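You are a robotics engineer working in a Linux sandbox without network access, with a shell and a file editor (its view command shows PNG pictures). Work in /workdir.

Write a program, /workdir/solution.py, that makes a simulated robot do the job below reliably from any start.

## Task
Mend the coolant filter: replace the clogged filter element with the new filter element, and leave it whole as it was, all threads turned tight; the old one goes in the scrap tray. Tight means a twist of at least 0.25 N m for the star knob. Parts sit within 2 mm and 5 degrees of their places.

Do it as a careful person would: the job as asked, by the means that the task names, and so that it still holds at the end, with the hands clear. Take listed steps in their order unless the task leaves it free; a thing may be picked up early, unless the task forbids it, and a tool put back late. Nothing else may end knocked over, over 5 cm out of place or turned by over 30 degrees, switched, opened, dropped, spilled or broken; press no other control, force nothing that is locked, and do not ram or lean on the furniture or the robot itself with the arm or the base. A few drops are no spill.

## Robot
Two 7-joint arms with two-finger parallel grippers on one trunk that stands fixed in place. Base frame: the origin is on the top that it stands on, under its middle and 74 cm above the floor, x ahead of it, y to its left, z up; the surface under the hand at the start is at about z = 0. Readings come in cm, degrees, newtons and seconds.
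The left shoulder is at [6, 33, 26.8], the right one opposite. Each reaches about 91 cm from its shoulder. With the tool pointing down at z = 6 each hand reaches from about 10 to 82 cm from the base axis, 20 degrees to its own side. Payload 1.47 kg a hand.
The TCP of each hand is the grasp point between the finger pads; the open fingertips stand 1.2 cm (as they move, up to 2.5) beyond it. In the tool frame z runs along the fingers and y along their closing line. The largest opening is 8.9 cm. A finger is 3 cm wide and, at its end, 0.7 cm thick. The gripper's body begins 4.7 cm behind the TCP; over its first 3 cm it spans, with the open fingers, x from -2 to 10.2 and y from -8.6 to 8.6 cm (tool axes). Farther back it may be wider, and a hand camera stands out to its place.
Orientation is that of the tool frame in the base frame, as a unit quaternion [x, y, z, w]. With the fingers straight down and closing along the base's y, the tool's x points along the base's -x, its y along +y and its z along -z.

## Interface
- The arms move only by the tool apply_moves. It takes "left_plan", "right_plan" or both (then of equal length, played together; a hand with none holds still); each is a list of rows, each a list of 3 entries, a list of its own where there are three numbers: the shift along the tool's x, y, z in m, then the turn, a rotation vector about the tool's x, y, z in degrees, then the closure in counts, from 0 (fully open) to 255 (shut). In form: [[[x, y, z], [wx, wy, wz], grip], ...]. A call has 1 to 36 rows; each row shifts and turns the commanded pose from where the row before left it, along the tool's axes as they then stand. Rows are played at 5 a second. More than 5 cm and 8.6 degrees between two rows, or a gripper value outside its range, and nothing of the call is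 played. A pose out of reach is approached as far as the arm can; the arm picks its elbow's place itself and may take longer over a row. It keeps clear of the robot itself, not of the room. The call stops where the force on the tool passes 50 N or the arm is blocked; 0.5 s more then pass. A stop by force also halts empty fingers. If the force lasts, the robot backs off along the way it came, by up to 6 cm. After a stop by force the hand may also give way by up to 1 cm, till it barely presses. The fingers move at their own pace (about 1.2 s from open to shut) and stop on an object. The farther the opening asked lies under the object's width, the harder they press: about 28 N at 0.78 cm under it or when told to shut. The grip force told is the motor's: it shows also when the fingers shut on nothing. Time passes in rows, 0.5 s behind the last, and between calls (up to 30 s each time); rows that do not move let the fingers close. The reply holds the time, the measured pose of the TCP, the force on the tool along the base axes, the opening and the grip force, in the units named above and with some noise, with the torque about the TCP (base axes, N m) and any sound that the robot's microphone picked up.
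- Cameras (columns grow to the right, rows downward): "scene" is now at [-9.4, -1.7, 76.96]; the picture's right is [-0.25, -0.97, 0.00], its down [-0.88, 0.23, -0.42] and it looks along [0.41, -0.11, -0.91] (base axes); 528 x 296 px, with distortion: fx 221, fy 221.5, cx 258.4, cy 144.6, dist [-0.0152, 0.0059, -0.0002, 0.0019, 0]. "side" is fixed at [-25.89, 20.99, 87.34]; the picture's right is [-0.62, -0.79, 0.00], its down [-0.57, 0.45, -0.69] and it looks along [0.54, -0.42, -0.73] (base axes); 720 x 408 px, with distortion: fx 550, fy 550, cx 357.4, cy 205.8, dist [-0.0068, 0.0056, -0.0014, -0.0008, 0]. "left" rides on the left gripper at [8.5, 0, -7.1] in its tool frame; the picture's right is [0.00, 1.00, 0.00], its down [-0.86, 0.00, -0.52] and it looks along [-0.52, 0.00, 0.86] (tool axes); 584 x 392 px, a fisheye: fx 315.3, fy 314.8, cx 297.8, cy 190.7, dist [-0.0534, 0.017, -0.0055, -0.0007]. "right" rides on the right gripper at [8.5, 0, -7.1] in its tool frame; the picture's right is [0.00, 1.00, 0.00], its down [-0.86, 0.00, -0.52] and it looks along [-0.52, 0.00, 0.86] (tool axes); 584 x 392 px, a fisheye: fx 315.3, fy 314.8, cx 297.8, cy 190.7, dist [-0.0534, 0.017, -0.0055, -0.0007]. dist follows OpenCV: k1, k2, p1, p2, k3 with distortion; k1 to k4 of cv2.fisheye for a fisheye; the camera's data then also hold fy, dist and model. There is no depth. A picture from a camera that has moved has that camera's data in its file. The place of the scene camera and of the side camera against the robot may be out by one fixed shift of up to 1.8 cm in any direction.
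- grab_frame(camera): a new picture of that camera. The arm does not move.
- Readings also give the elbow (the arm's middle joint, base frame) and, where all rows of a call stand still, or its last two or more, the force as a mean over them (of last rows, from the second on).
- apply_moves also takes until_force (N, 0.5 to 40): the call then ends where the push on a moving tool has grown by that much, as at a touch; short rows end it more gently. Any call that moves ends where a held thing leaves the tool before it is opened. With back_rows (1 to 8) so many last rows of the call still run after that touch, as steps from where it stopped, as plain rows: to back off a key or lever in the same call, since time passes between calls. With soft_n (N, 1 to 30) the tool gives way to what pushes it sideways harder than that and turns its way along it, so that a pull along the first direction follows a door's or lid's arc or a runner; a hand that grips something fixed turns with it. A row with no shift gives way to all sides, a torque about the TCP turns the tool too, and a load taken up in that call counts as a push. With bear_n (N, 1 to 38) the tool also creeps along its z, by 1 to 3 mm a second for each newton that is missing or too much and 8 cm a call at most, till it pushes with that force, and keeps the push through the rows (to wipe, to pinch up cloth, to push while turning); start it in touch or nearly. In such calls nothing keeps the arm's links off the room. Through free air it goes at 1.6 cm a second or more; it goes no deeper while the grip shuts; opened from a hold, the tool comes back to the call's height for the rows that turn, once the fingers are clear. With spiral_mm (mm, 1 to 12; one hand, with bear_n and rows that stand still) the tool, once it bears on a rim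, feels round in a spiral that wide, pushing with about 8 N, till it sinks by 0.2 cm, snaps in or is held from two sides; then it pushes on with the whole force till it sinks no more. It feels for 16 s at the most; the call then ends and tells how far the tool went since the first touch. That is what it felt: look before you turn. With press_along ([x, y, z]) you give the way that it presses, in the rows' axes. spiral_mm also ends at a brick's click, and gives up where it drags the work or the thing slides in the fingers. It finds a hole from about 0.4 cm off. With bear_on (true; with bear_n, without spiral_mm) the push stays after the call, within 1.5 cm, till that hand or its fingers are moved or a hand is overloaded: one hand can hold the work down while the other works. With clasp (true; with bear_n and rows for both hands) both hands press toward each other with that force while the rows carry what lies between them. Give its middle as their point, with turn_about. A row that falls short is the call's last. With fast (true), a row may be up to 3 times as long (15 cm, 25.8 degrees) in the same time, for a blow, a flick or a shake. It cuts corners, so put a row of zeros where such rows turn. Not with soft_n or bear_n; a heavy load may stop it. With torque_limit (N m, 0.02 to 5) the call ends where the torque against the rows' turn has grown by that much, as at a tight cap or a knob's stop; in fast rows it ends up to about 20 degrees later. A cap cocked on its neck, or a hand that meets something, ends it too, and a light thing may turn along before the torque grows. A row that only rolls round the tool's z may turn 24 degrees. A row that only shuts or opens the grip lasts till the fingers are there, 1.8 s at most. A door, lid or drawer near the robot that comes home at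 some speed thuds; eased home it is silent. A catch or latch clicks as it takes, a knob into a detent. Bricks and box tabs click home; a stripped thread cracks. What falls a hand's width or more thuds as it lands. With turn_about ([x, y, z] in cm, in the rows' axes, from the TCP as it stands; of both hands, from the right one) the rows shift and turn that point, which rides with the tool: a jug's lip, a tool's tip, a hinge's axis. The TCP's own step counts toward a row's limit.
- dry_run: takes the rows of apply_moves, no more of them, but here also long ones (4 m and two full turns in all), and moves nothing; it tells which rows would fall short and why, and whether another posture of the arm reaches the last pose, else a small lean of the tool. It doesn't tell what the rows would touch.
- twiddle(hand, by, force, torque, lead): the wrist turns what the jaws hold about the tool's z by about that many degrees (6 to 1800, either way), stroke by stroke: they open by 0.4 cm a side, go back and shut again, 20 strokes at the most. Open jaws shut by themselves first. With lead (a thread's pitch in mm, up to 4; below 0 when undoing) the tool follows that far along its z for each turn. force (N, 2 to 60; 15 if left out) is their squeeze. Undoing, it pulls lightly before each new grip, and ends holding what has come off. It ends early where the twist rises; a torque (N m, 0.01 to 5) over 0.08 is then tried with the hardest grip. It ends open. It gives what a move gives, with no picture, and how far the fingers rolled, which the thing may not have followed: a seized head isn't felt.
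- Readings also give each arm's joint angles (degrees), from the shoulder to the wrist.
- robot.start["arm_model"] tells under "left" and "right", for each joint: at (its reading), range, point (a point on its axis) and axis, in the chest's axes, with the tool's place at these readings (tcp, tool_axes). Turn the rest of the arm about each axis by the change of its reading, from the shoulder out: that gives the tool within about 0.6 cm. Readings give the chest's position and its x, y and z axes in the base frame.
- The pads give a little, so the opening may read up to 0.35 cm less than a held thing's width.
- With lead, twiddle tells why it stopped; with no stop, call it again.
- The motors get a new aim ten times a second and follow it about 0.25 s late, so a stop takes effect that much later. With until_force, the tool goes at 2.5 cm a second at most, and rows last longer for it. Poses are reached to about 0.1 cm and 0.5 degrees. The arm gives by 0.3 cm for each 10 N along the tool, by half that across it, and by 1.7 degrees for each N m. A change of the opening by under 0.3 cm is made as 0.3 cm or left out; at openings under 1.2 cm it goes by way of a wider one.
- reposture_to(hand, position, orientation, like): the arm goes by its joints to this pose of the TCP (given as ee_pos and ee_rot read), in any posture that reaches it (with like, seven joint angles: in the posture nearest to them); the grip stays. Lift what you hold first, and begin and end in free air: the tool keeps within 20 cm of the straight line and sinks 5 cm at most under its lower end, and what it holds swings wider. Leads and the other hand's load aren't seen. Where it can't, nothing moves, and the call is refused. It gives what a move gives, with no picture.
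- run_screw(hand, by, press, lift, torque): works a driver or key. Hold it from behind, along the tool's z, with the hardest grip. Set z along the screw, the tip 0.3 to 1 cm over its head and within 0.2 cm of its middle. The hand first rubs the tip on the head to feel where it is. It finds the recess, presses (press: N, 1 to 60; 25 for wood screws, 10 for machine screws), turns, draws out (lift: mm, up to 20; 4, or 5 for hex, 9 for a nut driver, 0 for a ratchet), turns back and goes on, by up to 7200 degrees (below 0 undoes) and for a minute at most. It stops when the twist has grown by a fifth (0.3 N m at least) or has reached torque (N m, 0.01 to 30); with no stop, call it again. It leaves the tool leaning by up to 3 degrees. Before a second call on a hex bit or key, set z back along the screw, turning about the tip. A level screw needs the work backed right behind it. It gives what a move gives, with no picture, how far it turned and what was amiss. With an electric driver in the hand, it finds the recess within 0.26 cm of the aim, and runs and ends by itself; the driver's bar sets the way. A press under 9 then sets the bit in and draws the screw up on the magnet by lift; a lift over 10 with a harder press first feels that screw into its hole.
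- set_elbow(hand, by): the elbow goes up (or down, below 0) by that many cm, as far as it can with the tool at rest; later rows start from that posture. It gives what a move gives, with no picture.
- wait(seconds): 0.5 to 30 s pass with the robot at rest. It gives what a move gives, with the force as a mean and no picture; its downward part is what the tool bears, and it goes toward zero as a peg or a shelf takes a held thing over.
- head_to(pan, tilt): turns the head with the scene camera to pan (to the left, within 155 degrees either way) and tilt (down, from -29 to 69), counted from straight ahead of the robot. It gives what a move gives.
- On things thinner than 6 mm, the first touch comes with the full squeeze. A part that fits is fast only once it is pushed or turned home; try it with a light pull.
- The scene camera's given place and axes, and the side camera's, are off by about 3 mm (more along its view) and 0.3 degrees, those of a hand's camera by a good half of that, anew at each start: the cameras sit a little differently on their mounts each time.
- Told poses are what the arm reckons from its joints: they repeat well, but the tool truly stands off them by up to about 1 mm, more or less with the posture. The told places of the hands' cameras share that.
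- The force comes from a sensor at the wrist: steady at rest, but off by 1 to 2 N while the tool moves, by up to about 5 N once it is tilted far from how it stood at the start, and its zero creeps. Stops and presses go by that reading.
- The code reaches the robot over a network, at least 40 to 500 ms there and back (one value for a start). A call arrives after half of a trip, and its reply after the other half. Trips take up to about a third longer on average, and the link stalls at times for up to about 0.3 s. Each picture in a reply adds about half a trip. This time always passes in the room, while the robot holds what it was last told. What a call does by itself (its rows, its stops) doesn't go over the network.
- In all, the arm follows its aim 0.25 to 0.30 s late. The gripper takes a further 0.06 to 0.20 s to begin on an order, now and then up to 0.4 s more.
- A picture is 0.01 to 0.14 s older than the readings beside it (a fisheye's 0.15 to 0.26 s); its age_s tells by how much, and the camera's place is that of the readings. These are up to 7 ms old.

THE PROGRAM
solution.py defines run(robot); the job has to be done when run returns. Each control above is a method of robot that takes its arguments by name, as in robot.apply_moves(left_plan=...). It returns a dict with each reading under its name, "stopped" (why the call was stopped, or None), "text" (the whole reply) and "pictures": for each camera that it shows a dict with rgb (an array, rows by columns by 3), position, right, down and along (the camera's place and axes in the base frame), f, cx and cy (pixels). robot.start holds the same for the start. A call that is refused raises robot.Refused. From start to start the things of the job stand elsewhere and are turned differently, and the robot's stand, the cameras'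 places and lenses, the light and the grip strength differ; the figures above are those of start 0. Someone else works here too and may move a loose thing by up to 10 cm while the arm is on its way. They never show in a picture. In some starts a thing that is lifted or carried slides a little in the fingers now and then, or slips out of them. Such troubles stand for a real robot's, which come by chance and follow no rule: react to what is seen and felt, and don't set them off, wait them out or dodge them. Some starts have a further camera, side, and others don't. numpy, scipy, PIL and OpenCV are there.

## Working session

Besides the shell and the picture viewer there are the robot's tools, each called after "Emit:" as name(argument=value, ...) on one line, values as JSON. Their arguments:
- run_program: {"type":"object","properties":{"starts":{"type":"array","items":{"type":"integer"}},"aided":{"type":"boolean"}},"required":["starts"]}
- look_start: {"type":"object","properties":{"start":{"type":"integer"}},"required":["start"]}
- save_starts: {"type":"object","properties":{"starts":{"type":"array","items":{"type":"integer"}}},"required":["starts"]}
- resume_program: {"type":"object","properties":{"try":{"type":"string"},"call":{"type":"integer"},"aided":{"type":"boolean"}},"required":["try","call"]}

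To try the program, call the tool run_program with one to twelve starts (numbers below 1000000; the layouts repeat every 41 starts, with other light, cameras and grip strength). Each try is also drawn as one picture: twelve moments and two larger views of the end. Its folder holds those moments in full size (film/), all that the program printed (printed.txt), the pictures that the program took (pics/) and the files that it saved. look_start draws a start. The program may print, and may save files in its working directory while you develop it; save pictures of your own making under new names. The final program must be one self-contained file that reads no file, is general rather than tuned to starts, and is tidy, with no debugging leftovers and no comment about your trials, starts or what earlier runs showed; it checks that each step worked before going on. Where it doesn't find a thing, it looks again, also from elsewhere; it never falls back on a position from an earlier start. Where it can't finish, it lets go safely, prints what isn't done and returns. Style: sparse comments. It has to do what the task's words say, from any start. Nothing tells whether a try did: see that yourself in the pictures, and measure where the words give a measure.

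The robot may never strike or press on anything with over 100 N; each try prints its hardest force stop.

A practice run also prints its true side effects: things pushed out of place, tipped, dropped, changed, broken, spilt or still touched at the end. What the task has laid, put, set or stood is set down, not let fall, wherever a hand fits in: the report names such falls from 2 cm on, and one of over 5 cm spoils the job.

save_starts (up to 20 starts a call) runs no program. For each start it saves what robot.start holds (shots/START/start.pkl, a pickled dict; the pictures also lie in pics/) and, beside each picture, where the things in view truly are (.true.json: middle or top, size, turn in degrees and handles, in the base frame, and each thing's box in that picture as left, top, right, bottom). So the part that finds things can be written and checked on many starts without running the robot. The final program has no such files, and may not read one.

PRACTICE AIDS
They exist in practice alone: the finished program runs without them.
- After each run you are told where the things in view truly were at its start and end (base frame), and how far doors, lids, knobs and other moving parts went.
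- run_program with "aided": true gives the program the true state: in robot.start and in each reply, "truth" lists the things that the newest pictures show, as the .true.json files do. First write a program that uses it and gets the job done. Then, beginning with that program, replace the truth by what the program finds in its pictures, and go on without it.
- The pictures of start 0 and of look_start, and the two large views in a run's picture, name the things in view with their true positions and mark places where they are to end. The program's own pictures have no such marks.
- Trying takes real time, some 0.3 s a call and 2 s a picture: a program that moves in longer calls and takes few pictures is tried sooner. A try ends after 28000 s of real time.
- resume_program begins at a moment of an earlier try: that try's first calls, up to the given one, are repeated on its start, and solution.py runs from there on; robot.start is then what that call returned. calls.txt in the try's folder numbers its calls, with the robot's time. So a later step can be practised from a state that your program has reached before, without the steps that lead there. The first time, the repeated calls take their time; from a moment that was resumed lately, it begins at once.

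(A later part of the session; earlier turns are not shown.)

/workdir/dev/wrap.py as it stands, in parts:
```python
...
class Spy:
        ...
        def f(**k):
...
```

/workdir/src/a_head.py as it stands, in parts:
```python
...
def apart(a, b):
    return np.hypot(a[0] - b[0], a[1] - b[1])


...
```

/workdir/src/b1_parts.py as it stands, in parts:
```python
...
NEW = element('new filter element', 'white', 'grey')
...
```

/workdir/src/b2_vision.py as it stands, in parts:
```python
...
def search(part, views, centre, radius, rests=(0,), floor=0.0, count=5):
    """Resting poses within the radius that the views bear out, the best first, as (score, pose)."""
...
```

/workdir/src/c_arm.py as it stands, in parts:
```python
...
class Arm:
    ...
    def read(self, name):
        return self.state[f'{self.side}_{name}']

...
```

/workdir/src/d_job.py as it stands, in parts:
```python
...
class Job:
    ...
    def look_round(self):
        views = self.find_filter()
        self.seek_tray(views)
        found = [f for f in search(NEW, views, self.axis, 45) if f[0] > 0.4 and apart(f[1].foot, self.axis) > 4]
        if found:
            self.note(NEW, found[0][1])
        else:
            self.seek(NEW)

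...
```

```bash
cd /workdir && cat src/a_head.py src/b1_parts.py src/c_arm.py; cat dev/wrap.py; cat build.py
```

```text
"""Replace the element of the coolant filter. Lengths are in cm, angles in degrees."""
from dataclasses import dataclass
from functools import lru_cache, partial

import cv2
import numpy as np
from scipy.spatial.transform import Rotation

UP = np.array([0.0, 0.0, 1.0])


class Trouble(Exception):
    """A step has not worked."""


def unit(v):
    return v / np.maximum(np.linalg.norm(v, axis=-1, keepdims=True), 1e-9)


def wrap(angle):
    return (angle + 180) % 360 - 180


def heading(v):
    return np.degrees(np.arctan2(v[1], v[0]))


def toward(angle):
    angle = np.radians(angle)
    return np.stack([np.cos(angle), np.sin(angle), np.zeros_like(angle)], -1)


def between(a, b):
    return np.degrees(np.arccos(np.clip(np.dot(a, b), -1, 1)))


def at_height(point, z):
    return np.array([point[0], point[1], z], float)


def apart(a, b):
    return np.hypot(a[0] - b[0], a[1] - b[1])


def attitude(yaw, lean=0.0):
    """Fingers down and the hand's camera toward yaw; a positive lean lifts the camera's side."""
    return Rotation.from_euler('ZXY', [yaw, 180, lean], degrees=True)


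# ---------------------------------------------------------------- the parts

@dataclass(frozen=True)
class Drum:
    """One round step of a part; low and high count from the part's foot, a bore shows in an end face."""
    radius: float
    low: float
    high: float
    colour: str
    bore: float = 0.0
    lobes: int = 0


@dataclass(frozen=True)
class Part:
    name: str
    drums: tuple
    seat: float     # height of its foot when it is fitted
    hold: float     # height above its foot of the pads' middle
    width: float
    gap: float      # opening of the jaws round it
    rests: tuple    # tilts at which it can come to rest

    @property
    def height(self):
        return max(d.high for d in self.drums)

    @property
    def radius(self):
        return max(d.radius for d in self.drums)

    @property
    def tall(self):
        return self.height > 4

    def sag(self, tilt):
        """How far its lowest point lies under the middle of its foot."""
        c, s = np.cos(np.radians(tilt)), np.sin(np.radians(tilt))
        return max(d.radius * s - z * c for d in self.drums for z in (d.low, d.high))


@dataclass
class Pose:
    foot: np.ndarray
    rot: Rotation

    @property
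    def axis(self):
        return self.rot.apply(UP)

    @property
    def tilt(self):
        return between(self.axis, UP)

    def at(self, height):
        return self.foot + height * self.axis

    def __mul__(self, other):
        return Pose(self.foot + self.rot.apply(other.foot), self.rot * other.rot)

    def inv(self):
        return Pose(-self.rot.inv().apply(self.foot), self.rot.inv())


def standing(foot):
    return Pose(np.array(foot, float), Rotation.identity())


def element(name, caps, pleats):
    drums = Drum(2.2, 0, 0.4, caps, 0.85), Drum(2.13, 0.4, 6.0, pleats), Drum(2.2, 6.0, 6.4, caps, 0.85)
    return Part(name, drums, seat=4.1, hold=5.2, width=4.3, gap=6.8, rests=(0, 90))


KNOB = Part('star knob', (Drum(0.8, 0, 1.15, 'black', 0.38), Drum(1.84, 1.15, 2.5, 'black', 0.38, lobes=7)),
            seat=13.6, hold=1.75, width=3.8, gap=5.4, rests=(0, 49, 90, 180))
COLLAR = Part('sealing collar', (Drum(1.19, 0, 0.78, 'shiny'), Drum(1.2, 0.78, 0.8, 'copper', 0.5)),
              seat=12.8, hold=1.32, width=2.35, gap=4.0, rests=(0, 90))
BOWL = Part('filter bowl', (Drum(2.9, 0, 9.1, 'blue', 2.6), Drum(1.2, 9.1, 9.4, 'blue', 0.48)),
            seat=3.4, hold=6.8, width=5.75, gap=8.9, rests=(0, 90, 180))
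RETAINER = Part('element retainer', (Drum(0.85, 0, 0.5, 'black', 0.48), Drum(1.9, 0.5, 0.8, 'black'),
                                     Drum(1.07, 0.8, 2.0, 'black', 0.48)),
                seat=10.0, hold=2.2, width=2.15, gap=4.4, rests=(0, 26, 124, 180))
OLD = element('clogged filter element', 'tan', 'brown')
NEW = element('new filter element', 'white', 'grey')
FILTER = Part('filter', (Drum(2.9, 0, 9.1, 'blue'), Drum(1.2, 9.1, 10.2, 'shiny'),
                         Drum(1.84, 11.35, 12.7, 'black', 0.38, lobes=7)),
              seat=BOWL.seat, hold=0, width=0, gap=0, rests=(0,))

ROD_TOP = 14.4
BLOCK_TOP = 3.4
TRAY_SIZE = 13.0, 11.5
TRAY_FLOOR = 0.4
PAD = 1.3       # from the TCP to the pads' middle
PITCH = 0.125
LOBE = 360 / 7


# ---------------------------------------------------------------- moving

MAX_OPEN = 8.9


def finger_reach(width):
    return np.interp(width, [0, 2.3, 3.3, 4.4, 5.4, 6.8, 8.9], [2.4, 2.5, 2.42, 2.32, 2.21, 1.91, 1.2])


def counts(width):
    return int(np.clip(round((MAX_OPEN - width) / 0.0349), 0, 255))


class Arm:
    """One arm. Its twist is the hand's yaw against the line from the shoulder, which the last joint has to make."""

    def __init__(self, robot, side):
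        self.robot, self.side, self.state = robot, side, robot.start
        self.sign = 1 if side == 'left' else -1
        self.base = at_height(np.add(robot.start['arm_model'][side]['point'][0], robot.start['chest position']), 0)
        self.closure = 0
        self.camera_error = np.zeros(6)

    def read(self, name):
        return self.state[f'{self.side}_{name}']

    @property
    def pos(self):
        return np.array(self.read('ee_pos'), float)

    @property
    def rot(self):
        return Rotation.from_quat(self.read('ee_rot'))

    @property
    def width(self):
        return self.read('gripper_width')

    def bearing(self, point):
        return heading(point - self.base)

    @property
    def twist(self):
        return self.polar(self.pos, self.rot)[3]

    def polar(self, pos, rot):
        yaw, fingers = heading(rot.apply([0, 1, 0])) + 90, rot.apply(UP)
        lean = np.degrees(np.arctan2(fingers @ toward(yaw), -fingers[2]))
        return np.array([apart(pos, self.base), self.bearing(pos), pos[2], wrap(yaw - self.bearing(pos)), lean])

    def route(self, pos, rot, height, twist='during'):
        """Poses that go up, swing round the shoulder and come down; the wrist turns before, during or after the swing."""
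        up, over = (at_height(p, max(p[2], height)) for p in (self.pos, pos))
        a, b = self.polar(up, self.rot), self.polar(over, rot)
        twisting = np.arange(5) == 3
        corner = {'before': np.where(twisting, b, a), 'during': a, 'after': np.where(twisting, a, b)}[twist]
        poses = [(up, self.rot)]
        for start, end in ((a, corner), (corner, b)):
            steps = int(np.ceil(np.max(abs(end - start) / [10, 12, 20, 30, 30])))
            for radius, bearing, z, turn, lean in np.linspace(start, end, steps + 1)[1:]:
                poses.append((self.base + radius * toward(bearing) + z * UP, attitude(bearing + turn, lean)))
        return poses[:-1] + [(over, rot), (pos, rot)]

    def rows(self, poses, step=4.0, turn=8.0):
        pos, rot = self.pos, self.rot
        rows = []
        for goal, goal_rot in poses:
            spin = (rot.inv() * goal_rot).as_rotvec(degrees=True)
            if np.linalg.norm(goal - pos) < 0.015 and np.linalg.norm(spin) < 0.1:
                continue
            n = int(np.ceil(max(np.linalg.norm(goal - pos) / step, np.linalg.norm(spin) / turn)))
            for _ in range(n):
                rows.append([(rot.inv().apply(goal - pos) / n / 100).tolist(), (spin / n).tolist(), self.closure])
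                rot = rot * Rotation.from_rotvec(spin / n, degrees=True)
            pos = goal
        return rows

    def still(self, n):
        return [[[0, 0, 0], [0, 0, 0], self.closure]] * n

    def roll(self, angle, step=23.5, follow_thread=True):
        """Rows that turn the hand about the fingers; a positive angle drives a right-hand thread in."""
        n = int(np.ceil(abs(angle) / step))
        return [[[0, 0, follow_thread * PITCH * angle / 360 / n / 100], [0, 0, angle / n], self.closure]] * n

    def play(self, rows, **options):
        """True if all rows were played to their end."""
        for i in range(0, len(rows), 36):
            self.state = self.robot.apply_moves(**{f'{self.side}_plan': rows[i:i + 36]}, **options)
            if 'left the tool' in (self.state['stopped'] or ''):
                self.state = self.robot.wait(seconds=2)
                return False
            if self.state['stopped'] or 'out of reach' in self.state['text']:
                return False
        return True

    def can_follow(self, poses):
        rows = self.rows(poses, step=400, turn=360)
        return not rows or 'fall short' not in self.robot.dry_run(**{f'{self.side}_plan': rows[:36]})['text']

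    def follow(self, poses, step=4.0):
        if not self.play(self.rows(poses, step) + self.still(2)):
            raise Trouble(f'the {self.side} arm was stopped on its way')

    def trim(self, pos, rot):
        for _ in range(3):
            if np.linalg.norm(self.pos - pos) < 0.035 and (self.rot.inv() * rot).magnitude() < 0.005:
                return
            self.follow([(pos, rot)])

    def feel(self, pos, rot, force=4.5):
        """Move to the pose; True if something was touched before it."""
        return not self.play(self.rows([(pos, rot)], step=0.5), until_force=force)

    def grip(self, width):
        if self.closure != counts(width):
            self.closure = counts(width)
            self.play(self.still(1))

    def raise_elbow(self):
        if abs((self.read('elbow') - self.base) @ toward(self.bearing(self.pos) + 90)) > 12:
            self.state = self.robot.set_elbow(hand=self.side, by=20)

    def reposture(self, pos, twist):
        self.follow([(at_height(self.pos, max(self.pos[2], 38)), self.rot)])
        bearing = self.bearing(pos)
        self.state = self.robot.reposture_to(
            hand=self.side, position=pos.tolist(), orientation=attitude(bearing + twist).as_quat().tolist(),
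            like=[float(a) for a in (-self.sign * bearing, -10, 0, 85, 0, 105, self.sign * twist)])
        self.raise_elbow()



# ================================================================ dev wrapper
import json, time, sys, pickle, base64, zlib, traceback
np.set_printoptions(precision=2, suppress=True, linewidth=200)
ALL = {p.name: p for p in (KNOB, COLLAR, BOWL, RETAINER, OLD, NEW)}
class Cap(BaseException): pass
class Spy:
    def __init__(s, r):
        s.r = r; s.start = r.start; s.Refused = r.Refused; s.log = open('log.txt', 'w'); s.n = CONF.get('n0', 0); s.pics = []; s.last = r.start
        s.t0 = time.time(); s.T = {}; s.seen = set(); s.dry = 0; s.job = None; s.real = {}
    def say(s, *a):
        print(f'[{s.n} t{s.last["time"]:.0f}]', *a, flush=True); print('#', *a, file=s.log); s.log.flush()
    def __getattr__(s, name):
        def f(**k):
            s.n += 1
            if time.time() - s.t0 > CONF.get('cap', 2400) or s.n > 2500: raise Cap()
            fr = sys._getframe(1); who = []
            while fr:
                if fr.f_code.co_name not in ('f', 'play', 'follow', 'run', 'step', 'w', 'real_run', '<module>') and 'self' in fr.f_locals and isinstance(fr.f_locals['self'], (Job, Arm)): who.append(fr.f_code.co_name)
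                fr = fr.f_back
            who = '<'.join(who[:4]); t = time.time()
            try: o = getattr(s.r, name)(**k)
            except s.Refused as e:
                print(s.n, who, name, 'REFUSED', e, file=s.log); raise
            s.real[name] = s.real.get(name, 0) + time.time() - t
            if name == 'grab_frame':
                s.seen = {t['name'] for t in o.get('truth') or []}; s.T.update({t['name']: t for t in o.get('truth') or []})
                j = s.job
                s.pics.append(dict(n=s.n, cam=k['camera'], label=who, truth=o.get('truth'), err=list(j.arm.camera_error), load=j.load and j.load.part.name, state={a: b for a, b in s.last.items() if a.startswith(('left_', 'right_', 'time'))})); json.dump(s.pics, open('pics.json', 'w'))
                print(s.n, who, 'PIC', file=s.log)
            elif name == 'dry_run':
                if 'fall short' in o['text']: print(s.n, who, 'dry', o['text'][:170].replace('\n', ' '), file=s.log)
            else:
                s.last = o; h = 'right' if 'right_plan' in k or k.get('hand') == 'right' else 'left'
                extra = [l for l in o['text'].split('\n') if not l.startswith(('left_', 'right_', 'time:', 'chest', 'head pan', 'left joints allow', 'right joints allow'))]
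                print(s.n, who, name[:5], h[0], {a: b for a, b in k.items() if 'plan' not in a and a not in ('hand', 'like', 'orientation', 'position')} or '', 't', o['time'], o[h + '_ee_pos'], 'F', o.get(h + '_mean force', o[h + '_wrist_force']), 'Tz', o[h + '_ft_torque'][2], 'w', o[h + '_gripper_width'], o[h + '_grip_force'], 'J', [round(x) for x in o[h + '_joint angles']], ' / '.join(extra)[:260], file=s.log)
            s.log.flush(); return o
        return f
    def err(s, part, pose):
        t = s.T.get(part.name)
        if pose is None or t is None: return f'{pose and pose.at(part.height / 2)} truth {t and (t["centre"], t["tilt"])}'
        return f'{pose.at(part.height / 2)} err {pose.at(part.height / 2) - t["centre"]} tilt {pose.tilt:.0f}/{t["tilt"]}' + ('' if part.name in s.seen else ' (unseen)')
def dump(j):
    return dict(where={p.name: (q.foot, q.rot.as_quat()) for p, q in j.where.items()}, unsure=[p.name for p in j.unsure], side=j.arm.side, err=j.arm.camera_error, closure=j.arm.closure,
                rest={k: v for k, v in vars(j).items() if k not in ('robot', 'arms', 'arm', 'where', 'unsure', 'space', 'load', 'spoilt_moves')}, free=j.space.free)
def undump(j, d):
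    j.where = {ALL[n]: Pose(f, Rotation.from_quat(q)) for n, (f, q) in d['where'].items()}; j.unsure = {ALL[n] for n in d['unsure']}
    j.arm = next(a for a in j.arms if a.side == d['side']); j.arm.camera_error = d['err']; j.arm.closure = d['closure']; vars(j).update(d['rest']); j.space.free = d['free']
def after(name, fn):
    orig = getattr(Job, name)
    def w(self, *a, **k):
        o = orig(self, *a, **k); fn(self, self.robot, o, *a); return o
    setattr(Job, name, w)
def held(j): return Pose(j.arm.pos, j.arm.rot) * j.load.pose
after('find_filter', lambda j, s, o: s.say('axis', j.axis, 'err', j.axis[:2] - s.T['filter bowl']['centre'][:2] if 'filter bowl' in s.T else '', 'cam', j.arm.camera_error[:3], np.degrees(j.arm.camera_error[3:])))
after('seek_tray', lambda j, s, o, *a: s.say('tray', j.tray, s.T.get('scrap tray', {}).get('centre')))
after('seek', lambda j, s, o, p: s.say('seek', p.name, s.err(p, j.where[p])))
after('inspect', lambda j, s, o, p, place, *a: s.say('  inspect', p.name, place, '->', s.err(p, o)))
after('confirm', lambda j, s, o, p: s.say('  confirm', p.name, o, s.err(p, j.where[p])))
after('note_load', lambda j, s, o, p, *a: s.say('  took', p.name, 'w', j.arm.width, s.err(p, held(j)), 'seen-taken', j.load.seen.at(p.height / 2) - j.load.taken.at(p.height / 2), round(slant(j.load.seen.axis) - slant(j.load.taken.axis), 1)))
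after('check_load', lambda j, s, o: s.say('  load', j.load.part.name, 'w', j.arm.width, s.err(j.load.part, held(j)), 'SLID' * (j.load.pose is not j.load.taken), 'UNSURE' * (not j.load.sure)))
_init, _steps = Job.__init__, Job.steps
def init(self, robot):
    _init(self, robot); robot.job = self
    if 'state' in CONF: undump(self, pickle.loads(zlib.decompress(base64.b64decode(CONF['state']))))
def steps(self):
    def one(i, name, fn):
        s = self.robot; s.say(f'STEP {i} {name}  real {time.time() - s.t0:.0f}')
        if i: pickle.dump((s.n, dump(self)), open(f'ck{i}.pkl', 'wb'))
        if i >= CONF.get('stop', 99): raise Cap()
        fn()
    for i, (name, fn) in enumerate(_steps(self)):
        if i >= CONF.get('step', 0): yield name, partial(one, i, name, fn)
Job.__init__, Job.steps = init, steps
real_run = run
def run(robot):
    out = sys.stdout; sys.stdout = open('notes.txt', 'w'); s = Spy(robot)
    if CONF.get('noside'): s.start = {**s.start, 'pictures': {k: v for k, v in s.start['pictures'].items() if k != 'side'}}
    try: real_run(s)
    except Cap: print('CAP reached')
    except Exception: traceback.print_exc(file=sys.stdout)
    s.say('END real', round(time.time() - s.t0), {k: round(v) for k, v in s.real.items()}, 'cpu', round(time.process_time()))
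    sys.stdout.close(); sys.stdout = out; print(''.join(l[:110].rstrip() + '\n' for l in open('notes.txt') if not l.startswith(('[', '  ')))[-500:])
import sys,pickle,zlib,base64
src=''.join(open(f'src/{f}.py').read() for f in ('a_head','b1_parts','b2_vision','c_arm','d_job'))
if sys.argv[1:]!=['final']:
    conf={}; extra=''
    for a in sys.argv[1:]:
        k,v=a.split('=')
        if k=='resume':
            run,i=v.split(':'); n,d=pickle.load(open(f'runs/{run}/ck{i}.pkl','rb')); conf.update(step=int(i),n0=n,state=base64.b64encode(zlib.compress(pickle.dumps(d))).decode()); print('resume at call',n)
        elif k=='with': extra+=open(f'dev/{v}.py').read()
        else: conf[k]=eval(v)
    src+=f'\nCONF = {conf!r}\n'+open('dev/wrap.py').read()+extra
open('solution.py','w').write(src); compile(src,'solution.py','exec')
```

```bash
cd /workdir && cat src/b2_vision.py
```

```text
# ---------------------------------------------------------------- seeing

def ramp(value, width):
    return np.clip(0.5 + value / width, 0, 1).astype(np.float32)


def colour_maps(rgb):
    """How well each pixel fits each colour, judged against the green of the bench."""
    log = np.log(cv2.GaussianBlur(rgb, (0, 0), 0.6) + 4)
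    u, v, light = log[..., 0] - log[..., 1], log[..., 2] - log[..., 1], log.mean(-1)
    green = (u < -0.1) & (v < -0.08) & (v > -0.5) & (light > 3.4)
    if green.sum() > 2000:
        u, v, light = (c - np.median(c[green]) for c in (u, v, light))
    else:
        u, v, light = u + 0.22, v + 0.18, light - 4.6
    warm, ungreen = u - v, ramp(u + 0.35 * v - 0.125, 0.08)
    red = ramp(u - 0.65, 0.2) * ramp(v + 0.2 * u, 0.15)
    copper = np.maximum(ramp(warm - 0.42, 0.2), ramp(light - 0.4, 0.2) * ramp(warm - 0.14, 0.08)) * ungreen * (1 - red)
    return {
        'bench': (1 - ungreen) * ramp(0.32 - abs(warm), 0.1) * ramp(light + 1.4, 0.3),
        'bare': ramp(0.055 - u - 0.35 * v, 0.04) * ramp(0.2 - abs(warm), 0.1) * ramp(0.7 - abs(light + 0.3), 0.2),
        'blue': ramp(-warm - 0.3, 0.2),
        'red': red,
        'copper': copper,
        'shiny': np.maximum(copper, 0.7 * ramp(-0.6 - light, 0.4)),
        'tan': ungreen * ramp(warm - 0.2, 0.12) * ramp(0.85 - warm, 0.2) * ramp(light + 1.2, 0.3),
        'brown': ungreen * ramp(warm - 0.15, 0.15) * ramp(-0.8 - light, 0.4) * (1 - red),
        'white': ungreen * ramp(0.28 - abs(warm - 0.07), 0.12) * ramp(light + 0.15, 0.4),
        'grey': ungreen * ramp(0.3 - abs(warm - 0.2), 0.15) * ramp(0.2 - light, 0.3) * ramp(light + 1.9, 0.4),
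        'black': ungreen * ramp(0.22 - abs(warm - 0.05), 0.12) * ramp(0.15 - light, 0.3),
        'hole': ramp(-0.6 - light, 1.2),
    }


def finger_boxes(width):
    """Finger, knuckle and palm on the +y side as (x, y, z) ranges in the tool frame."""
    half, reach = width / 2, finger_reach(width)
    return (((-1.55, 1.55), (half, half + 0.8), (reach - 4, reach)),
            ((-1.55, 1.55), (half, half + 1.7), (reach - 5, reach - 1.6)),
            ((-1.8, 1.8), (half + 0.3, half + 3.6), (-6, reach - 3.6)),
            ((-2.0, 2.0), (0, 8.6), (-6, -4.4)))


class View:
    """A picture with its camera; for a hand's camera also the tool's pose and the camera's mounting error."""

    def __init__(self, picture, arm=None):
        self.rgb = np.asarray(picture['rgb'], np.float32)
        self.told = np.array(picture['position'], float), np.array([picture[k] for k in ('right', 'down', 'along')])
        self.focal = np.array([picture['f'], picture.get('fy', picture['f'])])
        self.middle = np.array([picture['cx'], picture['cy']])
        self.dist = np.array(picture.get('dist', np.zeros(5)), float)
        self.fisheye = picture.get('model') == 'fisheye'
        self.correct(np.zeros(6) if arm is None else arm.camera_error)
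        self.maps = colour_maps(self.rgb)
        self.tone = np.sqrt(cv2.GaussianBlur(self.rgb, (0, 0), 0.6) + 4)
        self.clear = np.ones(self.rgb.shape[:2], np.float32)
        if self.fisheye:
            rows, cols = np.indices(self.clear.shape)
            self.clear[np.hypot(cols - self.middle[0], rows - self.middle[1]) > 0.97 * self.focal[0]] = 0
        if arm is not None:
            self.tool = Pose(arm.pos, arm.rot)
            for box in finger_boxes(arm.width):
                corners = np.stack(np.meshgrid(*(np.linspace(*r, 4) for r in box)), -1).reshape(-1, 3)
                self.hide(corners)
                self.hide(corners * [1, -1, 1])

    def correct(self, error):
        place, axes = self.told
        self.eye = place + error[:3] @ axes
        self.axes = Rotation.from_rotvec(error[3:] @ axes).apply(axes)

    def hide(self, points):
        """Count what lies behind the hull of these points of the tool frame as out of sight."""
        pixels = self.project(self.tool.foot + self.tool.rot.apply(points))
        hull = cv2.convexHull(np.round(pixels[pixels[:, 0] > -900]).astype(np.int32))
        cv2.fillConvexPoly(self.clear, hull, 0)
        cv2.polylines(self.clear, [hull], True, 0, 2)

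    def project(self, points):
        p, k = (points - self.eye) @ self.axes.T, self.dist
        off = np.maximum(np.hypot(p[..., 0], p[..., 1]), 1e-9)
        angle = np.arctan2(off, p[..., 2])
        if self.fisheye:
            t = angle ** 2
            flat = p[..., :2] * (angle * (1 + t * (k[0] + t * (k[1] + t * (k[2] + t * k[3])))) / off)[..., None]
        else:
            x, y = (p[..., i] / np.maximum(p[..., 2], 1e-3) for i in (0, 1))
            t = np.minimum(x * x + y * y, 9)
            gain = 1 + t * (k[0] + t * (k[1] + t * k[4]))
            flat = np.stack([x * gain + 2 * k[2] * x * y + k[3] * (t + 2 * x * x),
                             y * gain + 2 * k[3] * x * y + k[2] * (t + 2 * y * y)], -1)
        pixels = flat * self.focal + self.middle
        pixels[angle > (1.45 if self.fisheye else 1.05)] = -999
        return pixels.astype(np.float32)

    @staticmethod
    def sample(image, pixels):
        return cv2.remap(image, pixels, None, cv2.INTER_LINEAR)

    def plan_view(self, colours, points):
        """The colours' maps and what is in sight, at a grid of points."""
        pixels = self.project(points)
        clear = self.sample(self.clear, pixels)
        return np.max([self.sample(self.maps[c], pixels) for c in colours], 0) * clear, clear


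def plane_grid(centre, radius, step, z):
    ticks = np.arange(-radius, radius + step / 2, step)
    return np.stack(np.meshgrid(centre[0] + ticks, centre[1] + ticks, [z], indexing='ij'), -1)[:, :, 0]


def star(drum, angle):
    """The drum's radius at these angles, in radians."""
    inward = abs((drum.lobes * angle / np.pi + 1) % 2 - 1)
    return drum.radius + bool(drum.lobes) * (0.18 - 0.36 * inward)


def cast(part, pose, eye, rays):
    """For each ray the number of the drum that it meets first: -1 for none, -2 for a bore."""
    turn = pose.rot.as_matrix()
    o, d = (eye - pose.foot) @ turn, rays @ turn
    flat = d[..., 0] ** 2 + d[..., 1] ** 2 + 1e-12
    nearest = -(o[0] * d[..., 0] + o[1] * d[..., 1]) / flat
    miss = o[0] ** 2 + o[1] ** 2 - nearest ** 2 * flat
    rise = np.where(abs(d[..., 2]) < 1e-9, 1e-9, d[..., 2])
    first, label = np.full(flat.shape, np.inf), np.full(flat.shape, -1)
    for i, drum in enumerate(part.drums):
        half = np.sqrt(np.maximum(drum.radius ** 2 - miss, 0) / flat)
        ends = (drum.low - o[2]) / rise, (drum.high - o[2]) / rise
        enter = np.maximum(nearest - half, np.minimum(*ends))
        hit = (enter < np.minimum(nearest + half, np.maximum(*ends))) & (enter < first)
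        first[hit], label[hit] = enter[hit], i
        if drum.bore:
            on_end = hit & (enter == ends[i > 0])
            label[on_end & (miss + (enter - nearest) ** 2 * flat < drum.bore ** 2)] = -2
    return label


class Patch:
    """A small square of a view round a point, on which poses of a part are scored by their colours."""

    def __init__(self, view, part, centre, margin, size=44):
        self.part, self.eye = part, view.eye
        sight = unit(centre - view.eye)
        across = unit(np.cross(sight, view.axes[1]))
        ticks = np.linspace(-1, 1, size) * (np.hypot(part.radius, part.height / 2) + margin)
        points = centre + ticks[None, :, None] * across + ticks[:, None, None] * np.cross(sight, across)
        self.rays, pixels = points - view.eye, view.project(points)
        self.clear = view.sample(view.clear, pixels)
        self.fits = [view.sample(view.maps[d.colour], pixels) for d in part.drums]
        self.alike = np.max(self.fits, 0)
        self.bore = np.maximum(view.sample(view.maps['hole'], pixels), 0.5 * self.alike)

    def score(self, pose):
        """Near 1 where the part covers its colours and no more of them lie round it; and the share in sight."""
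        label = cast(self.part, pose, self.eye, self.rays)
        covered = label != -1
        inside = covered * self.clear
        if inside.sum() < 8:
            return 0.0, 0.0
        fit = np.select([label == -2] + [label == i for i in range(len(self.fits))], [self.bore] + self.fits)
        rim = (cv2.dilate(covered.astype(np.uint8), np.ones((5, 5))) > covered) * self.clear
        value = (fit * inside).sum() / inside.sum() - 0.6 * (self.alike * rim).sum() / (rim.sum() + 1)
        return value, inside.sum() / covered.sum()


def agreement(patches, pose):
    values, shares = np.array([p.score(pose) for p in patches]).T
    return (values * shares ** 2).sum() / max((shares ** 2).sum() + 0.1, 0.6)


def likeness(part, views, pose):
    return agreement([Patch(v, part, pose.at(part.height / 2), 0.8 * part.radius + 0.5) for v in views], pose)


def hull_points(part, pose, margin=0.0):
    ring = toward(np.arange(0, 360, 30))
    local = [(d.radius + margin) * ring + z * UP for d in part.drums for z in (d.low, d.high)]
    return pose.foot + pose.rot.apply(np.vstack(local))


def outline(part, pose, eye):
    """Visible points on the borders of the part's colours, their outward normals and the colour inside."""
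    angle = (np.arange(56) + 0.5) * 2 * np.pi / 56
    turn = pose.rot.as_matrix()
    local_eye = (eye - pose.foot) @ turn
    points, tangents, colours, lobed = [], [], [], []
    for drum in part.drums:
        def ring(a, z):
            return star(drum, a)[:, None] * toward(np.degrees(a)) + z * UP
        curves = [(ring(angle, z), ring(angle + 0.01, z) - ring(angle - 0.01, z), drum.colour)
                  for z in (drum.low, drum.high)]
        away = np.hypot(*local_eye[:2])
        if away > drum.radius and not drum.lobes:
            heights = np.arange(drum.low + 0.15, drum.high, 0.3)[:, None] * UP
            for side in (1, -1):
                graze = toward(heading(local_eye) + side * np.degrees(np.arccos(drum.radius / away)))
                curves.append((drum.radius * graze + heights, UP + 0 * heights, drum.colour))
        if drum.bore and drum.low > 0 and drum.colour in ('black', 'blue'):
            round_ = toward(np.degrees(angle[::2]))
            curves.append((drum.bore * round_ + drum.high * UP, np.cross(UP, round_), 'hole'))
        for curve, tangent, colour in curves:
            points.append(curve)
            tangents.append(tangent)
            colours += [colour] * len(curve)
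            lobed += [drum.lobes > 0 and colour != 'hole'] * len(curve)
    local, colours, lobed = np.vstack(points), np.array(colours), np.array(lobed)
    points = local @ turn.T + pose.foot
    normals = unit(np.cross(np.vstack(tangents) @ turn.T, points - eye))

    # A lobed rim is judged by the round rim that stands for it.
    mean_radius = max([d.radius for d in part.drums if d.lobes] + [0])
    radial = unit(local * [1, 1, 0])
    tests = np.where(lobed[:, None], (mean_radius * radial + local * UP) @ turn.T + pose.foot, points)
    across = np.where(lobed[:, None], unit(np.cross(np.cross(UP, radial) @ turn.T, tests - eye)), normals)
    names = np.array([d.colour for d in part.drums] + ['hole', ''])
    behind, ahead = (names[cast(part, pose, eye, tests + s * across - eye)] == colours for s in (-0.02, 0.02))
    keep = (behind != ahead) & (colours != 'shiny')
    return points[keep], (normals * np.where(behind, 1, -1)[:, None])[keep], colours[keep]


def edge_offsets(view, points, normals, colours, reach):
    """How far along each normal, in pixels, the picture has the border, and how clearly."""
    scale = np.linalg.norm(points - view.eye, axis=1) / view.focal[0]
    steps = np.arange(-reach - 2, reach + 2.1, 0.5)
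    pixels = view.project(points[:, None] + (scale[:, None] * steps)[..., None] * normals[:, None])
    tone, fit = view.sample(view.tone, pixels), np.zeros(pixels.shape[:2])
    for colour in set(colours):
        fit[colours == colour] = view.sample(view.maps[colour], pixels)[colours == colour]
    jump = np.linalg.norm(tone[:, 2:] - tone[:, :-2], axis=-1)[:, 2:-2]
    inner, outer = (np.pad(fit, ((0, 0), (1, 1)), 'edge')[:, s] for s in (slice(0, -8), slice(8, None)))
    clear = cv2.erode(view.sample(view.clear, pixels), np.ones((1, 5)))[:, 3:-3] > 0.99
    steps = steps[3:-3]
    peak = (jump[:, 1:-1] >= jump[:, :-2]) & (jump[:, 1:-1] > jump[:, 2:])
    merit = np.minimum(jump, 2.0) * (0.08 + np.maximum(inner - outer, 0) + 0.15 * inner) * clear
    merit = (merit * np.exp(-0.5 * (steps / (reach + 1)) ** 2))[:, 1:-1] * peak
    rows, best = np.arange(len(points)), merit.argmax(1) + 1
    a, b, c = (jump[rows, best + i] for i in (-1, 0, 1))
    offsets = steps[best] + 0.25 * np.clip((c - a) / np.maximum(2 * b - a - c, 1e-6), -1, 1)
    return offsets, np.clip(merit.max(1) / 0.3, 0, 1), scale, clear[:, len(steps) // 2]


def refine(part, views, guess, shift, turn, calibrate=None, reaches=(7, 7, 5, 3, 3, 2, 2)):
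    """Fit the outline to the pictures' edges. shift and turn are the doubts about the guess along its own axes.

    With calibrate (an arm) its camera's mounting error is fitted too. Returns the pose and the share of the
    outline that lies on an edge.
    """
    doubt = np.r_[shift, np.radians(turn), [0.25] * 3, [0.004] * 3]
    state, pose, frame = np.zeros(12), guess, guess.rot.as_matrix()
    if calibrate is None:
        doubt[6:] = 1e-7
    else:
        state[6:] = calibrate.camera_error
    pivot = part.height / 2
    quality = 0.0
    for reach in reaches:
        normal, side = np.diag(1 / doubt ** 2), -state / doubt ** 2
        good = total = 0
        for view in views:
            points, normals, colours = outline(part, pose, view.eye)
            if not len(points):
                continue
            offsets, clarity, scale, clear = edge_offsets(view, points, normals, colours, reach)
            slope = np.c_[normals @ frame, np.cross(points - pose.at(pivot), normals) @ frame,
                          -normals @ view.axes.T, -np.cross(points - view.eye, normals) @ view.axes.T] / scale[:, None]
            weight = 0.5 * clarity / (1 + (offsets / (0.3 * reach)) ** 2)
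            normal += slope.T @ (slope * weight[:, None])
            side += slope.T @ (weight * offsets)
            good += (clarity * (abs(offsets) < 1.2))[clear].sum()
            total += clear.sum()
        quality = good / max(total, 15)
        state += np.linalg.solve(normal, side)
        rot = guess.rot * Rotation.from_rotvec(state[3:6])
        pose = Pose(guess.at(pivot) + frame @ state[:3] - rot.apply(pivot * UP), rot)
        if calibrate is not None:
            calibrate.camera_error = state[6:].copy()
            for view in views:
                view.correct(state[6:])
    return pose, quality


def settle(part, views, guess, shift, turn, **options):
    """refine(), tried at several spins where the part has lobes."""
    if not any(d.lobes for d in part.drums):
        return refine(part, views, guess, shift, (*turn, 1e-3), **options)
    spun = (Pose(guess.foot, guess.rot * Rotation.from_euler('z', a, degrees=True)) for a in np.arange(4) * LOBE / 4)
    return max((refine(part, views, pose, shift, (*turn, 15), **options) for pose in spun), key=lambda r: r[1])


def resting(part, place, tilt, bearing=0.0):
    """The part at rest on the point, with its middle above it."""
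    rot = Rotation.from_euler('ZY', [bearing, tilt], degrees=True)
    return Pose(place + part.sag(tilt) * UP - rot.apply(part.height / 2 * UP) * [1, 1, 0], rot)


def spots_like(part, view, centre, radius, floor, tilt, count):
    """Places on the floor where the view shows a patch of about the part's colours and size."""
    step, size = part.radius / 4, part.radius * (1.3 if part.tall and tilt else 1)
    z = resting(part, floor * UP, tilt).at(part.height / 2)[2]
    colours = {d.colour for d in part.drums}
    if part in (OLD, NEW) and not tilt:
        z, colours = floor + part.height, {part.drums[-1].colour}
    grid = plane_grid(centre, radius + 2 * size, step, z)
    seen, _ = view.plan_view(colours, grid)
    response = cv2.GaussianBlur(seen, (0, 0), 0.55 * size / step) - cv2.GaussianBlur(seen, (0, 0), 1.2 * size / step)
    peaks = (response == cv2.dilate(response, np.ones((5, 5)))) & (response > 0.08)
    peaks &= np.linalg.norm(grid[..., :2] - centre[:2], axis=-1) <= radius
    return [at_height(p, floor) for p in grid[peaks][np.argsort(-response[peaks])[:count]]]


def climb(part, patches, place, tilt, bearing, steps):
    """Shift and turn a resting pose to where it scores best."""
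    best = agreement(patches, resting(part, place, tilt, bearing))
    for step in steps:
        moves = [(step * toward(a), 0) for a in (0, 90, 180, 270)]
        moves += [(0, s * 30 * step / part.radius) for s in (1, -1) if tilt % 180]
        for _ in range(3):
            before = best
            for shift, turn in moves:
                value = agreement(patches, resting(part, place + shift, tilt, bearing + turn))
                if value > best:
                    best, place, bearing = value, place + shift, bearing + turn
            if best == before:
                break
    return best, place, tilt, bearing


def search(part, views, centre, radius, rests=(0,), floor=0.0, count=5):
    """Resting poses within the radius that the views bear out, the best first, as (score, pose)."""
    places = []
    for view in views:
        for tilt in (0, 90) if part.tall and len(rests) > 1 else rests[:1]:
            for place in spots_like(part, view, centre, radius, floor, tilt, count):
                if all(apart(place, other) > 0.6 * part.radius for other in places):
                    places.append(place)
    trials = []
    for place in places:
        patches = [Patch(v, part, place + min(part.height, 3 * part.radius) / 2 * UP, 0.8 * part.radius + 0.5) for v in views]
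        patches = [p for p in patches if p.clear.mean() > 0.2]
        if patches:
            starts = [max((agreement(patches, resting(part, place, tilt, b)), b)
                          for b in (range(0, 360, 30) if tilt % 180 else [0])) for tilt in rests]
            trials.append((max(starts)[0], place, patches, [b for _, b in starts]))
    found = []
    for _, place, patches, bearings in sorted(trials, key=lambda t: -t[0])[:count]:
        steps = part.radius * np.array([0.3, 0.12, 0.05])
        for tilt, bearing in zip(rests, bearings):
            score, *state = climb(part, patches, place, tilt, bearing, steps)
            found.append((score, resting(part, *state)))
    distinct = []
    for score, pose in sorted(found, key=lambda f: -f[0]):
        if all(apart(pose.foot, p.foot) > 0.6 * part.radius or between(pose.axis, p.axis) > 20 for _, p in distinct):
            distinct.append((score, pose))
    return distinct


def find_tray(views, centre, radius):
    """Middle of the red tray's floor, or None."""
    grid = plane_grid(centre, radius + 10, 0.5, 1.7)
    red, clear = np.sum([view.plan_view(['red'], grid) for view in views], 0)
    evidence = (2 * red - clear) / np.maximum(clear, 1)
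    offsets = plane_grid((0, 0), 11, 0.5, 0)
    best, place = 0.3, None
    for angle in range(0, 180, 10):
        beyond = np.maximum(*(abs(offsets @ toward(angle + 90 * i)) - TRAY_SIZE[i] / 2 for i in (0, 1)))
        kernel = (beyond < 0).astype(np.float32)
        response = cv2.filter2D(evidence, -1, kernel / kernel.sum(), borderType=cv2.BORDER_CONSTANT)
        if response.max() > best:
            best, place = response.max(), at_height(grid.reshape(-1, 3)[response.argmax()], TRAY_FLOOR)
    return place
```

```bash
cd /workdir && python3 - <<'E'
p='src/d_job.py'; s=open(p).read()
s=s.replace("""        found = [f for f in search(NEW, views, self.axis, 45) if f[0] > 0.4 and apart(f[1].foot, self.axis) > 4]
""","""        found = [f for f in search(NEW, views, self.axis, 45, count=10) if f[0] > 0.47 and apart(f[1].foot, self.axis) > 4]
""")
open(p,'w').write(s)
E
python3 build.py cap=2400
```

```text
(no output)
```

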